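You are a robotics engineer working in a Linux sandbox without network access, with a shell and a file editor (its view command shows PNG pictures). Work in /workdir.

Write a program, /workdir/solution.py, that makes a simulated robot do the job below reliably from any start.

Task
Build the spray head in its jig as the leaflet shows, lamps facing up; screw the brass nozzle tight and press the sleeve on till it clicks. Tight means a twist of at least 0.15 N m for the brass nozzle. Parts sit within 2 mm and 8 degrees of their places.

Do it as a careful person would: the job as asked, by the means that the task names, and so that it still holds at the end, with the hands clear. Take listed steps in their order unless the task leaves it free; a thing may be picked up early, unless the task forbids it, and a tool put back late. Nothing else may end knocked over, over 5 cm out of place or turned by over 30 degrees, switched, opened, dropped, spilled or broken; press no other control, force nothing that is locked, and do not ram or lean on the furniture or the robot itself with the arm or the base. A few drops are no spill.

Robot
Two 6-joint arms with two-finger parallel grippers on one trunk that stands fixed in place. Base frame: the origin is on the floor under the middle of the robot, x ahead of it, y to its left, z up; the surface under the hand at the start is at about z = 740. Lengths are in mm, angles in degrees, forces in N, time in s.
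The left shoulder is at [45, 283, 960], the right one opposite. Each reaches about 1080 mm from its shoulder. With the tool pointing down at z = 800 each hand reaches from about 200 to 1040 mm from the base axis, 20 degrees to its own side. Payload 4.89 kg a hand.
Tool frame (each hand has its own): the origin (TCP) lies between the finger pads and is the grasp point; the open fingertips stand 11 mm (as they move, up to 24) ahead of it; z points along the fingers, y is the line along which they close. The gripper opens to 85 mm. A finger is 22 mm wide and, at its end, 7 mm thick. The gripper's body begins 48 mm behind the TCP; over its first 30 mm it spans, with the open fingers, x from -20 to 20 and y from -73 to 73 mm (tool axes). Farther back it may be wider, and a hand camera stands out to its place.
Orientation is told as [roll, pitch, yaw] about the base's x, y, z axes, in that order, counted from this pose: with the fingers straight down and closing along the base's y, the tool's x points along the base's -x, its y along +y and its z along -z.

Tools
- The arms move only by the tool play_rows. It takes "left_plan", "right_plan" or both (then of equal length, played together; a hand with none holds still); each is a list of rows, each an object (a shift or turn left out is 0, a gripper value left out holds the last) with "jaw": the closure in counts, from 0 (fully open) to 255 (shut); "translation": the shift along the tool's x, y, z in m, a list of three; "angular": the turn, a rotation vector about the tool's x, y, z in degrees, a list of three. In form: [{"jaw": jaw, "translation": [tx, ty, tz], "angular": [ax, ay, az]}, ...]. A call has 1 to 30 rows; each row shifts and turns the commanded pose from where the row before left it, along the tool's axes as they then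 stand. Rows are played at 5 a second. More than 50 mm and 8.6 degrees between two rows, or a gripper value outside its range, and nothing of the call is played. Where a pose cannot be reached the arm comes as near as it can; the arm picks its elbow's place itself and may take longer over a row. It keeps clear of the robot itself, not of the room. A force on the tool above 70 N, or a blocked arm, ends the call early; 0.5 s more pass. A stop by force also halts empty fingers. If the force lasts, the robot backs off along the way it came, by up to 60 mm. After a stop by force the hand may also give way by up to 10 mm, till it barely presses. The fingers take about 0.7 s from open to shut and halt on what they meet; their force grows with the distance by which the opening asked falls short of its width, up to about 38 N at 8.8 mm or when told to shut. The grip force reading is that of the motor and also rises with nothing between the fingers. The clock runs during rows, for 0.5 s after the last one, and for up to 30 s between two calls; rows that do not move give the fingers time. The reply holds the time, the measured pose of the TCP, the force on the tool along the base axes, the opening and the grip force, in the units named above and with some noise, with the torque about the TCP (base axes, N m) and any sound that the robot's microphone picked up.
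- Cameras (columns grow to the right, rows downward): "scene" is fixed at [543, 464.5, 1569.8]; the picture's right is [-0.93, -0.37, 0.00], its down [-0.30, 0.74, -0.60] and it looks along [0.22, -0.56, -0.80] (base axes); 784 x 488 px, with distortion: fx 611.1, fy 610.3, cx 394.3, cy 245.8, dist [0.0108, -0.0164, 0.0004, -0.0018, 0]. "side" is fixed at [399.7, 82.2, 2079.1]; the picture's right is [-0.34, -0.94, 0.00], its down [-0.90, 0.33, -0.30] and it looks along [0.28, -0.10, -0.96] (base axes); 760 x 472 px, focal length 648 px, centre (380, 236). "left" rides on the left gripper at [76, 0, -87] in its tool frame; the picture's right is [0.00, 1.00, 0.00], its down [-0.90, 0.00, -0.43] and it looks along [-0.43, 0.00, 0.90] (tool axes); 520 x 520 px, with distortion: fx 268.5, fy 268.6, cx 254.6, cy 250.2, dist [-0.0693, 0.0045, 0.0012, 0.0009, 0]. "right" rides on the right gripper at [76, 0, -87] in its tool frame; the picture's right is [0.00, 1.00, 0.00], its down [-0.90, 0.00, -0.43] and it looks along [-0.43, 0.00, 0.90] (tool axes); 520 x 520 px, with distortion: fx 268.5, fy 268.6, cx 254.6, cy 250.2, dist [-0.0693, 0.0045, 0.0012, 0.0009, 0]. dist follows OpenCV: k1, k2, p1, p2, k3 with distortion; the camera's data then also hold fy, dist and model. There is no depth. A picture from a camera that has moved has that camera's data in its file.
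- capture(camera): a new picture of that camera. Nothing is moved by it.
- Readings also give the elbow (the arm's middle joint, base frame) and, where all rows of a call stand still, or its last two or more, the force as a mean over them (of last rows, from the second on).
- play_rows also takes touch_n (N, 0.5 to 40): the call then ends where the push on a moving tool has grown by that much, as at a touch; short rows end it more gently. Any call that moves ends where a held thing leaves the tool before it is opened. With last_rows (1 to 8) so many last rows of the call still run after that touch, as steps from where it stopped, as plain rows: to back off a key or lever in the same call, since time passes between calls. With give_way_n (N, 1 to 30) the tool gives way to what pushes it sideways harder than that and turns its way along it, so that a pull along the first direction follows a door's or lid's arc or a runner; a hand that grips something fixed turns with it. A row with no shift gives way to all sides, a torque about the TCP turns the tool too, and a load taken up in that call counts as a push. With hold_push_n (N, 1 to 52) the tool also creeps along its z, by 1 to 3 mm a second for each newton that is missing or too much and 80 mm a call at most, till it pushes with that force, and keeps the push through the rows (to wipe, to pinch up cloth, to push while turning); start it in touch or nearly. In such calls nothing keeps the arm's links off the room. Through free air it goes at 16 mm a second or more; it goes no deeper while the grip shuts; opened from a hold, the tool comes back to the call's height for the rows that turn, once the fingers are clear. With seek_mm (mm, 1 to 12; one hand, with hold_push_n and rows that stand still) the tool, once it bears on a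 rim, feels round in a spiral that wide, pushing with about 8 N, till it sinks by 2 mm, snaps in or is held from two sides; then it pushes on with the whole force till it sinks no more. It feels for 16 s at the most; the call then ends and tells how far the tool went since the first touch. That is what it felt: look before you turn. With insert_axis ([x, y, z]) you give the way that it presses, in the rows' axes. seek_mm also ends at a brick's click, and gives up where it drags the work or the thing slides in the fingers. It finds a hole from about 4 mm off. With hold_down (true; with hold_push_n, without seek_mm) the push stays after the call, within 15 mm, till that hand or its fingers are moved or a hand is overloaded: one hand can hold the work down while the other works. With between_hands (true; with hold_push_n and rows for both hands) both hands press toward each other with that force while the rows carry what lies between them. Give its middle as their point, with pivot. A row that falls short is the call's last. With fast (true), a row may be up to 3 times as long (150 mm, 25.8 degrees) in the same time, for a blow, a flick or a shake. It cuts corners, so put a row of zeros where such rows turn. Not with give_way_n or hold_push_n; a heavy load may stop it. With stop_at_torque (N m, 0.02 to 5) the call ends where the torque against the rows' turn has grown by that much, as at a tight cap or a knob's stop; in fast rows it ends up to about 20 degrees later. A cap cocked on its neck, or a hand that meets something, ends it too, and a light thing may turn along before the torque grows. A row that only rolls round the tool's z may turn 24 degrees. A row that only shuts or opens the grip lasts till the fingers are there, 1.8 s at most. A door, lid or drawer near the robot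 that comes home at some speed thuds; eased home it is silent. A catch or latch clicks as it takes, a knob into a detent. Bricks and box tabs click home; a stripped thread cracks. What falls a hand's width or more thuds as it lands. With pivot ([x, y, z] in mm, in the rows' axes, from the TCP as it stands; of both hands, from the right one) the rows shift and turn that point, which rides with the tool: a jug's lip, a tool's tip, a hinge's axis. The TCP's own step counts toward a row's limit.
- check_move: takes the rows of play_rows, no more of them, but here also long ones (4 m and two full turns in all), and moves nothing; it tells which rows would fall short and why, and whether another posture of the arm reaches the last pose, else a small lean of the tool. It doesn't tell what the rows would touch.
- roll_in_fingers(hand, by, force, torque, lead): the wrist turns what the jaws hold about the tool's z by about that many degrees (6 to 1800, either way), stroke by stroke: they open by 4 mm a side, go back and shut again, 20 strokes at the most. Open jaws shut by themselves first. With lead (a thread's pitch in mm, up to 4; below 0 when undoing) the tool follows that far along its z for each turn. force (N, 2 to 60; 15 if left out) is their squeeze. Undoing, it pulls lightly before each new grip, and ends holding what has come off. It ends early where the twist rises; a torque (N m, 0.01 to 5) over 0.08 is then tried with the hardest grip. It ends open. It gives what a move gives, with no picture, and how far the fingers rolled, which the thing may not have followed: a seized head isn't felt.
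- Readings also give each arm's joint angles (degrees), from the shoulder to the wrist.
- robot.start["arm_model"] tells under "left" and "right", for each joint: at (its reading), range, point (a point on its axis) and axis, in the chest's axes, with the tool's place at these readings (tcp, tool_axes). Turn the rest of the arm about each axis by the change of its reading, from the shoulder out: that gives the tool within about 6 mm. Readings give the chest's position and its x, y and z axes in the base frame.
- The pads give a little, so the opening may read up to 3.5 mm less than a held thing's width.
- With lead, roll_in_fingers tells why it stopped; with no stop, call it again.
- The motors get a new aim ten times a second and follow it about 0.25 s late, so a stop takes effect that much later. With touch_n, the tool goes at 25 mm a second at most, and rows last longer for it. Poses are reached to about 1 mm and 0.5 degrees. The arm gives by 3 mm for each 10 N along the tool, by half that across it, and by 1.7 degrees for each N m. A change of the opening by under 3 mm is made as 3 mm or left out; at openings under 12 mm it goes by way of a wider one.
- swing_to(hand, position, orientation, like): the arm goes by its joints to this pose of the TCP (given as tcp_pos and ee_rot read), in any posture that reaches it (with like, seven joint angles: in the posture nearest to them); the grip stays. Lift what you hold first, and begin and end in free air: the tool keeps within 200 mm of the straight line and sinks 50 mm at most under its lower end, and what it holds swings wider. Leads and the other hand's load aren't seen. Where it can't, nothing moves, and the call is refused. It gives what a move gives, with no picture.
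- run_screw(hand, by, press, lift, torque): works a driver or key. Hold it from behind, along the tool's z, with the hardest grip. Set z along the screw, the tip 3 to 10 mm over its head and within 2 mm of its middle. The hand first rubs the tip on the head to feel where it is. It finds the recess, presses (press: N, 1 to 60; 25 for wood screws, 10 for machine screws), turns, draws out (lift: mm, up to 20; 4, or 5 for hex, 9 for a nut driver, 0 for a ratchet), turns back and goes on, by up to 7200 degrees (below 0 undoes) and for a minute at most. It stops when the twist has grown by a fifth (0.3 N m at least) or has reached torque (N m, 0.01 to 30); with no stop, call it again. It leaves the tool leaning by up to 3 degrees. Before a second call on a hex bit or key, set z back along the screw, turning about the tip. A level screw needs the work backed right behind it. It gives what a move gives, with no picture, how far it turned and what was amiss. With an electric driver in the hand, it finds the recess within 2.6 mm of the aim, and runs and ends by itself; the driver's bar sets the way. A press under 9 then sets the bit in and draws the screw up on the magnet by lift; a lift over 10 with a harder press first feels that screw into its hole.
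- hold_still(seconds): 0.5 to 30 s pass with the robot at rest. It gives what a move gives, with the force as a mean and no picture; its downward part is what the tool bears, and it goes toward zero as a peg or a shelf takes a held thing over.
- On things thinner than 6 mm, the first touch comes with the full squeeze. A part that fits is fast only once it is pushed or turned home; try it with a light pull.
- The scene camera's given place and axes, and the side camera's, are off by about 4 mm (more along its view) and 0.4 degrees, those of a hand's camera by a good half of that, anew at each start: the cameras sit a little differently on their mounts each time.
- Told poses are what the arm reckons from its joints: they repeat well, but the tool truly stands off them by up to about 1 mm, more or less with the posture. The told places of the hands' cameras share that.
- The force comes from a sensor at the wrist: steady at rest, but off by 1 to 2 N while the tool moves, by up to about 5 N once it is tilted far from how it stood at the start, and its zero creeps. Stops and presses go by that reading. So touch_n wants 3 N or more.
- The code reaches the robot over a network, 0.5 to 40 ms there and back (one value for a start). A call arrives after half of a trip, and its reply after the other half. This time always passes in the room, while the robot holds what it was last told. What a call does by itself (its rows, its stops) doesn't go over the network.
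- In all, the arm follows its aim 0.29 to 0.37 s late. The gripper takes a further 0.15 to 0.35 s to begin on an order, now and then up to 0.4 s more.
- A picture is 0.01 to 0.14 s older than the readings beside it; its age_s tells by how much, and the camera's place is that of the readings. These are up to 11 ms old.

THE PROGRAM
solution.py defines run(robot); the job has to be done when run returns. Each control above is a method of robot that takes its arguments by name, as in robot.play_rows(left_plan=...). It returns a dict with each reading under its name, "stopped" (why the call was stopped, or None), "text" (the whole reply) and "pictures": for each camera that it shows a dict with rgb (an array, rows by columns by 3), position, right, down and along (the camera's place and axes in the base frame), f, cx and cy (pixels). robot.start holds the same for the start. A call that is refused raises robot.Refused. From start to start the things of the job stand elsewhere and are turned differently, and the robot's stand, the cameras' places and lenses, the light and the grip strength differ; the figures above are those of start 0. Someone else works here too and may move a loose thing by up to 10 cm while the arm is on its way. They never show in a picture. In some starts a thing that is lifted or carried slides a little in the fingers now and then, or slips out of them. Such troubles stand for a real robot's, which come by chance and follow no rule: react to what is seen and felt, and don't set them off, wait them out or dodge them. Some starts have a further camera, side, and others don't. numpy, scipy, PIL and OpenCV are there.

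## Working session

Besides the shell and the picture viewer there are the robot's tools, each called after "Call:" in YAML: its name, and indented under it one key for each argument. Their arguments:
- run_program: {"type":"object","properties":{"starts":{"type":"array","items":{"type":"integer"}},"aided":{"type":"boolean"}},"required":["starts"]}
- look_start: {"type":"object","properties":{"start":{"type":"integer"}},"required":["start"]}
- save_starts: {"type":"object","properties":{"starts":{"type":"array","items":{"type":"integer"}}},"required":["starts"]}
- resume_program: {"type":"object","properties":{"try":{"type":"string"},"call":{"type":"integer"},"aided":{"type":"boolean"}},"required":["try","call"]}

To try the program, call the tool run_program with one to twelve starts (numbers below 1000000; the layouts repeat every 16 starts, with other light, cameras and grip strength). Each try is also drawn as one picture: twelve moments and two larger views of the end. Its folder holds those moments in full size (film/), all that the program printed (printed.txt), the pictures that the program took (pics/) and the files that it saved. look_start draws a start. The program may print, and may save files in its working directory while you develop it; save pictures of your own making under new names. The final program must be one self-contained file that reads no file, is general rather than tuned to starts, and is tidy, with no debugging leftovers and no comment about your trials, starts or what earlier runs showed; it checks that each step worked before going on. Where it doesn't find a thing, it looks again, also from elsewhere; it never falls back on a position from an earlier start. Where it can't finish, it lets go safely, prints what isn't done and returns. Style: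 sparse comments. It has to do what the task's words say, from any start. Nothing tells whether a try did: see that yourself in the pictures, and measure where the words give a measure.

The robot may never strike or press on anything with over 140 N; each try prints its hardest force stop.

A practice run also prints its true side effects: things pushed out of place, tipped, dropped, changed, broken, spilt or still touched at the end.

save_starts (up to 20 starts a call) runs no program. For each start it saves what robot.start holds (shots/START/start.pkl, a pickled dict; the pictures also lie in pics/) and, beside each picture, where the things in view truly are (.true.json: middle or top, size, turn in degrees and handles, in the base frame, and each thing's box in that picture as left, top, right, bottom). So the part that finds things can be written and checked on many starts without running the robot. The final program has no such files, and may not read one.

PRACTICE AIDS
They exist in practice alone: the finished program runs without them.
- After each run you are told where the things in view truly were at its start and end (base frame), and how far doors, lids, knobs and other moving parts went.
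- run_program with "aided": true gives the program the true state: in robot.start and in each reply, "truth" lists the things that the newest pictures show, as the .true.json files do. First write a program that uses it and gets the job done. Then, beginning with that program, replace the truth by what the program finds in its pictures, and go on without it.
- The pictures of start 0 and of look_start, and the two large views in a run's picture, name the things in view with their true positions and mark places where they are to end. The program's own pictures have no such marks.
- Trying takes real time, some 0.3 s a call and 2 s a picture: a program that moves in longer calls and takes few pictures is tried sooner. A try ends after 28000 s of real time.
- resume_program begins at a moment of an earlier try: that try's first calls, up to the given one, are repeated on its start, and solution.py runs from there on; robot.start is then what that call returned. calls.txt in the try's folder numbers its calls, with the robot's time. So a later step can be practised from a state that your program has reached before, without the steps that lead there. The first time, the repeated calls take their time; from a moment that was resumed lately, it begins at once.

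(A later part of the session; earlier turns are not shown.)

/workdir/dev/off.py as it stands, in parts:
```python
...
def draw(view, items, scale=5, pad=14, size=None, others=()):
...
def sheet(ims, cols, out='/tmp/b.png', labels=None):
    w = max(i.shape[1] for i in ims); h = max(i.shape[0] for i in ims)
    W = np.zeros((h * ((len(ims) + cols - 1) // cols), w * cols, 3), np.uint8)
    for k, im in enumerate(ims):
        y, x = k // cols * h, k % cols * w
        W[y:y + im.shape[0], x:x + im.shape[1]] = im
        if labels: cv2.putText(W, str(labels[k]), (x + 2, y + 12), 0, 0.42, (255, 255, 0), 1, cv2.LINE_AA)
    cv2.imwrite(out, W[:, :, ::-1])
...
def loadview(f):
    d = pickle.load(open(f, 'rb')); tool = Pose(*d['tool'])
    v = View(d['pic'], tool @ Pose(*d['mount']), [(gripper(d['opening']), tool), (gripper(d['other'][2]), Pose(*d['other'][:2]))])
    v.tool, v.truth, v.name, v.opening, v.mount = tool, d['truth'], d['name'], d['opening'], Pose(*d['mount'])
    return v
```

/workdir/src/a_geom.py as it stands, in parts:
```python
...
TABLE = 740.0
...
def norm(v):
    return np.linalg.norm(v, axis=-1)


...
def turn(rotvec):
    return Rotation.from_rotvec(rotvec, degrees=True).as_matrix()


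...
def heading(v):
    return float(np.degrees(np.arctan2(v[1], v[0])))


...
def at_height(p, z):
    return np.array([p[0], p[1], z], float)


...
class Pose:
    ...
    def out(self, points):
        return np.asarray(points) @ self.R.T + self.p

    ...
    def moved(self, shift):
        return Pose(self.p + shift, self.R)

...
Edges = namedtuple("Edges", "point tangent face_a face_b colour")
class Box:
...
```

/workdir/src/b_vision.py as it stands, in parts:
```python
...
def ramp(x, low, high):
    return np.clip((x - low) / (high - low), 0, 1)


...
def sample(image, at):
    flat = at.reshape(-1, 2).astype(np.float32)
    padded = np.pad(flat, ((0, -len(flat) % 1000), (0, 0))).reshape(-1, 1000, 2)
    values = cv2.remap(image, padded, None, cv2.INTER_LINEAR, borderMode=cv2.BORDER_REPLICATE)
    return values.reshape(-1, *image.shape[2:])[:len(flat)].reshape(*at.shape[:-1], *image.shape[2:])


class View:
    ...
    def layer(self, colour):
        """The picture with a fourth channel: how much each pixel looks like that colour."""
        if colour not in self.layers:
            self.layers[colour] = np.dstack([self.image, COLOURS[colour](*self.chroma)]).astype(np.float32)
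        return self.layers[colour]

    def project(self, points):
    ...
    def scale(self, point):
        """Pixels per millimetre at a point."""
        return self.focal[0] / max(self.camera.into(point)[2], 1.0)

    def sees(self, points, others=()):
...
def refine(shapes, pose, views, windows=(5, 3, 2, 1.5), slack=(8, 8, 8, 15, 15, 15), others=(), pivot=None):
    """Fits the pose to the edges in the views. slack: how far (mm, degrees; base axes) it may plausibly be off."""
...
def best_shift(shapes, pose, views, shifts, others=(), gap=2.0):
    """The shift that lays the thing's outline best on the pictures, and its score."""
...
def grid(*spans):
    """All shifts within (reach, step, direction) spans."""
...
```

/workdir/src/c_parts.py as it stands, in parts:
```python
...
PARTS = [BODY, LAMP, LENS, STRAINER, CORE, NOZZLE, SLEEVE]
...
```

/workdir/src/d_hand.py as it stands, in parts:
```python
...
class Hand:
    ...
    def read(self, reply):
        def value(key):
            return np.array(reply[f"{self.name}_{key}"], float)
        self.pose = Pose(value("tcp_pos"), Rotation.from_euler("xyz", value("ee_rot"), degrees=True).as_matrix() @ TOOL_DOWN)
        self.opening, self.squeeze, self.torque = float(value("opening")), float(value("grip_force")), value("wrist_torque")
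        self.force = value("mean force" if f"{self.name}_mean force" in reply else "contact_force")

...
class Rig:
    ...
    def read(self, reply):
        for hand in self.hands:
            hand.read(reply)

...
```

View /tmp/b.png

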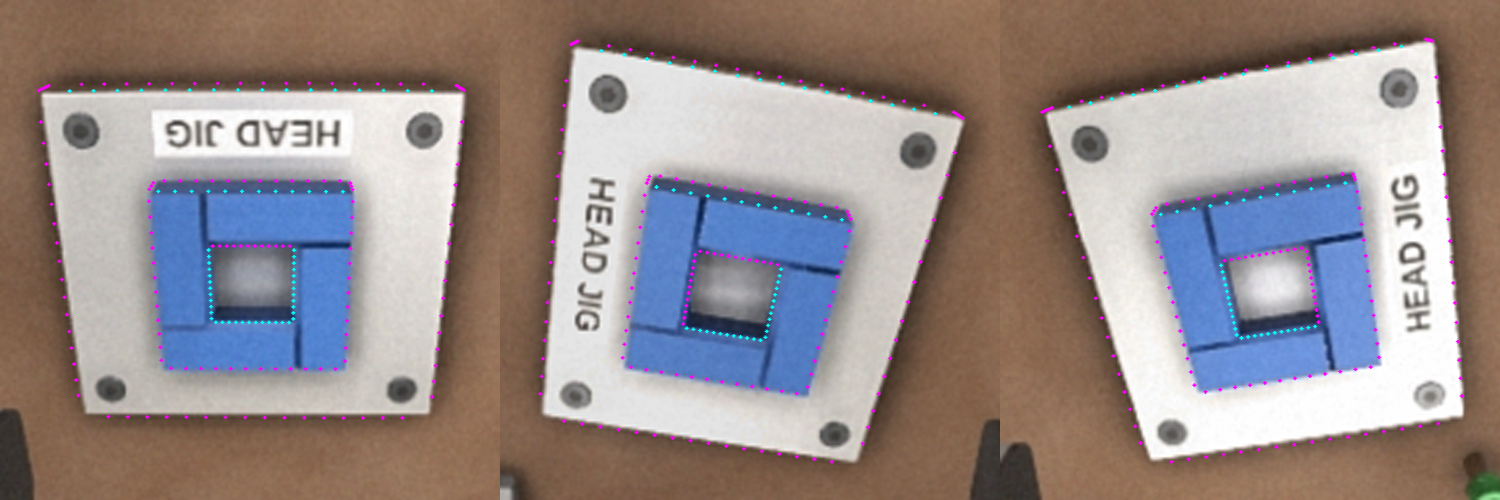

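```bash
cd /workdir; cat > src/e_survey.py <<'EOF'


# ---------------------------------------------------------------- finding things

class JigFrame:
    """The blue frame round the pocket; its origin lies in the middle of the pocket's floor."""

    def __init__(self, outer=26.5, pocket=11.5, high=10.0):
        self.walls = [Box((-outer, pocket, 0), (outer, outer, high), "blue", 90 * k) for k in range(4)]
        side = [((outer, outer, high * u), Z, X, Y) for u in (0.25, 0.5, 0.75)]
        for u in np.linspace(-0.9, 0.9, 12):
            side += [((outer * u, outer, high), X, Y, Z), ((outer * u, outer, 0), X, Y, -Z), ((pocket * u, pocket, high), X, -Y, Z)]
        rows = np.concatenate([np.array(side) @ turn(Z * 90 * k).T for k in range(4)])
        self.fixed = Edges(*rows.transpose(1, 0, 2), np.full(len(rows), "blue"))

    def edges(self, eye):
        return self.fixed

    def hides(self, points, eye, margin):
        return np.any([wall.hides(points, eye, margin) for wall in self.walls], axis=0)


JIG = JigFrame()
JIG_PLATE = Box((-50, -55, -12), (50, 55, 0))
LEAFLET = Box((0, -210, 0), (3, 210, 285))
LEAFLET_LEAN = turn(Y * 22)
CELL = 2.0
PLAN = np.stack(np.meshgrid(np.arange(260, 1120, CELL), np.arange(-620, 620, CELL), TABLE + 10, indexing="ij"), -1)[:, :, 0]


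def spots(views, colour, size, hidden=(), most=4):
    """Places where a patch of that colour and size stands out, the clearest first."""
    found = []
    for view in views:
        if not hasattr(view, "plan"):
            view.plan = view.project(PLAN).astype(np.float32)
        like = view.layer(colour)[..., 3]
        if colour == "white":
            like = like * ramp(view.image[..., 1], 90, 230)
        like = cv2.remap(like, view.plan, None, cv2.INTER_LINEAR)
        inner, outer = (cv2.GaussianBlur(like, (0, 0), k * size / CELL) for k in (0.25, 0.7))
        peak = inner - 1.15 * outer
        cells = np.argwhere((peak == cv2.dilate(peak, np.ones((9, 9)))) & (peak > 0.025))
        points = PLAN[tuple(cells.T)]
        sharp = np.clip([1.5 * view.scale(p) for p in points], 0, 1)
        keep = view.sees(points, hidden)
        found += list(zip((peak[tuple(cells.T)] * sharp)[keep], points[keep]))
    places = []
    for _, point in sorted(found, key=lambda f: -f[0]):
        if all(norm(point - p) > size * 0.7 + 8 for p in places):
            places.append(point)
    return places[:most]


def best_views(views, point, count=3):
    ring = point + grid((14, 14, X), (14, 14, Y))
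    worth = [view.sees(ring).mean() ** 2 * view.scale(point) for view in views]
    return [views[i] for i in np.argsort(worth)[::-1][:count] if worth[i] > 0.4 * max(worth)]


def find_jig(views):
    fits = []
    for spot in spots(views, "blue", 50):
        some, shifts = best_views(views, spot), grid((16, 2, X), (16, 2, Y))
        tries = [best_shift([JIG], Pose(at_height(spot, TABLE + 12), turn(Z * yaw)), some, shifts) for yaw in range(-40, 50, 10)]
        if some:
            fits.append(refine([JIG], max(tries, key=lambda t: t[0])[1], some, slack=(6, 6, 1, 0.1, 0.1, 8)))
    return max(fits, key=lambda f: f.score, default=None)


def find_leaflet(views, jig):
    """The middle of the lower edge of the sheet that leans behind the jig."""
    across, up = np.linspace(-200, 200, 17), np.linspace(10, 130, 5)
    paper = [(0, y, 7) for y in across] + [(0, s * 202, z) for s in (-1, 1) for z in up]
    beside = [(0, s * 222, z) for s in (-1, 1) for z in up]
    points = np.r_[np.array(paper + beside) @ LEAFLET_LEAN.T, [(-9, y, 0) for y in across]]
    sign = np.where(np.arange(len(points)) < len(paper), 1, -1)
    bright = [cv2.GaussianBlur(v.layer("white")[..., 3] * ramp(v.image[..., 1], 110, 200), (0, 0), 1.2) for v in views]
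    for image, view in zip(bright, views):
        image[view.image[..., 1] < 45] = np.nan
    best = Pose(at_height(jig.p + X * 140, TABLE))
    for reach, step, yaws in ((100, 6, range(-12, 13, 4)), (12, 2, range(-3, 4))):
        shifts, tries = grid((reach, step, X), (2 * reach, 2.5 * step, Y)), []
        for yaw in yaws:
            pose = Pose(best.p, turn(Z * yaw) @ best.R)
            score = np.zeros(len(shifts))
            for image, view in zip(bright, views):
                pixels = view.project(pose.out(points) + shifts[:, None])
                inside = ((pixels > 0) & (pixels < view.size)).all(-1)
                score += (np.nan_to_num(sample(image, pixels) - 0.4) * inside) @ sign
            tries.append((score.max(), pose.moved(shifts[np.argmax(score)])))
        best = max(tries, key=lambda t: t[0])[1]
    return Pose(best.p, best.R @ LEAFLET_LEAN)
EOF
cat > /tmp/t.py <<'EOF'
exec(open('/workdir/dev/off.py').read())
ims=[]
for k in range(16):
    d=glob.glob(f'/workdir/runs/00[56]_start{k}')[0]
    vs=[loadview(f'{d}/view00{i}.pkl') for i in range(4)]
    t0=time.time(); j=find_jig(vs); t1=time.time(); L=find_leaflet(vs,j.pose); t2=time.time()
    tr=vs[3].truth; lf=tr.get('leaflet')
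    s=''
    for p in PARTS:
        sp=spots(vs,p.colour,2*p.radius,[([LEAFLET],L),([JIG_PLATE],j.pose)],6)
        e=[norm((q-tr[p.name]['centre'])[:2]) for q in sp]
        i=int(np.argmin(e)) if e else -1
        s+=' %s:%d/%d(%.0f)'%(p.name[:6],i,len(e),e[i] if e else -1)
    print(k,j.pose.p,'%.1f %.2f %.2f'%(heading(j.pose.R[:,0]),j.score,j.share),L.p[:2].round(),round(heading(L.R[:,1])-90),lf and ((np.array(lf['centre'])-L.p)[:2].round(),lf['yaw']+90),s,'%.1f %.1f %.1f'%(t1-t0,t2-t1,time.time()-t2))
    if k in (0,7,8,12,13,15):
        v=vs[2] if L.p[1]>0 else vs[3]
        ims.append(draw(v,[([LEAFLET],L),([JIG],j.pose)],size=450))
sheet(ims,3)
EOF
python3 /tmp/t.py
```

```text
0 [828.88  -7.94 755.32] -0.2 0.59 0.99 [971.  57.] 1 (array([95., 11.]), 1.0)  head b:1/6(8) lamp r:0/1(7) lens r:0/6(6) strain:0/2(11) swirl :0/2(8) brass :0/4(16) head s:0/6(14) 1.0 0.4 0.6
1 [833.9   94.52 753.91] -0.4 0.57 1.00 [982. 105.] 5 (array([89., 11.]), 4.0)  head b:2/6(6) lamp r:0/1(1) lens r:0/6(1) strain:0/1(5) swirl :0/2(2) brass :1/6(16) head s:1/6(25) 0.9 0.4 0.6
2 [731.53  94.15 754.17] -0.1 0.55 1.00 [910.  99.] -3 (array([95., -1.]), -4.0)  head b:1/6(8) lamp r:0/1(5) lens r:0/6(7) strain:0/1(6) swirl :0/2(8) brass :0/6(7) head s:0/6(10) 1.0 0.4 0.5
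3 [820.72  -6.67 752.89] -0.0 0.19 0.36 [955. -82.] 1 (array([93.,  1.]), 0.0)  head b:1/6(17) lamp r:0/1(1) lens r:0/6(3) strain:0/1(8) swirl :-1/0(-1) brass :0/2(10) head s:0/6(20) 0.7 0.4 0.6
4 [832.32  43.43 753.61] -0.0 0.60 1.00 [1000.   -2.] -6 None  head b:2/6(13) lamp r:0/1(4) lens r:0/6(2) strain:0/1(13) swirl :0/1(3) brass :0/4(1) head s:1/6(22) 0.8 0.4 0.7
5 [730.1   44.43 754.37] -0.0 0.50 0.97 [912.  99.] 2 (array([95.,  4.]), 2.0)  head b:0/6(12) lamp r:0/1(4) lens r:0/6(4) strain:0/1(10) swirl :0/2(3) brass :0/3(8) head s:1/6(13) 0.8 0.3 0.5
6 [ 781.5  -106.14  754.23] 0.4 0.47 0.99 [ 897. -206.] -7 (array([ 93., -14.]), -5.0)  head b:1/6(12) lamp r:0/1(5) lens r:0/6(4) strain:0/1(5) swirl :0/1(1) brass :0/4(9) head s:0/6(27) 0.9 0.5 0.7
7 [729.83  94.36 754.98] 0.1 0.39 0.76 [866.  -1.] 6 (array([95., 10.]), 5.0)  head b:1/6(10) lamp r:0/1(1) lens r:0/6(6) strain:0/2(7) swirl :0/1(3) brass :0/6(5) head s:2/6(12) 1.1 0.4 0.6
8 [832.39  44.54 752.95] -0.2 0.59 1.00 [1004.   85.] 2 None  head b:0/6(6) lamp r:0/1(4) lens r:0/6(3) strain:0/1(11) swirl :0/1(3) brass :0/4(9) head s:1/6(195) 0.7 0.4 0.7
9 [782.02  -4.78 752.97] 0.1 0.60 1.00 [970.  75.] -2 (array([94., -1.]), -2.0)  head b:0/6(5) lamp r:0/1(1) lens r:0/6(2) strain:0/1(4) swirl :0/2(1) brass :1/4(12) head s:1/6(20) 0.8 0.3 0.5
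10 [ 783.09 -105.6   752.18] 0.3 0.57 0.96 [ 937. -136.] 9 (array([92., 13.]), 8.0)  head b:1/6(15) lamp r:0/1(1) lens r:0/6(4) strain:0/1(1) swirl :0/1(1) brass :0/2(17) head s:0/6(13) 1.0 0.4 0.6
11 [832.3  -55.07 751.91] 0.3 0.56 1.00 [ 972. -175.] 0 (array([92., -3.]), 0.0)  head b:1/6(12) lamp r:0/1(4) lens r:0/6(1) strain:0/1(12) swirl :0/2(4) brass :0/3(16) head s:0/6(13) 1.0 0.5 0.6
12 [682.91  -4.94 752.11] 0.1 0.53 0.95 [ 837. -110.] 0 (array([91.,  5.]), 1.0)  head b:1/6(9) lamp r:0/1(5) lens r:0/1(3) strain:0/2(6) swirl :0/1(1) brass :0/4(9) head s:0/6(13) 0.9 0.4 0.6
13 [831.83  92.92 753.  ] -0.1 0.58 1.00 [1012.  113.] 3 None  head b:2/6(10) lamp r:0/1(8) lens r:0/6(4) strain:0/2(9) swirl :0/1(2) brass :1/6(11) head s:0/6(11) 0.5 0.3 0.6
14 [780.42 -56.31 753.69] 0.0 0.55 0.95 [ 942. -136.] 2 (array([96.,  0.]), 2.0)  head b:1/6(9) lamp r:0/1(3) lens r:0/6(5) strain:0/2(9) swirl :0/1(3) brass :0/3(13) head s:0/6(15) 0.9 0.4 0.6
15 [731.19  95.73 752.96] 0.0 0.54 0.95 [889. 181.] -6 (array([ 95., -12.]), -7.0)  head b:0/6(11) lamp r:0/1(3) lens r:0/6(4) strain:0/2(3) swirl :0/2(1) brass :0/6(15) head s:2/6(12) 1.1 0.4 0.6
```

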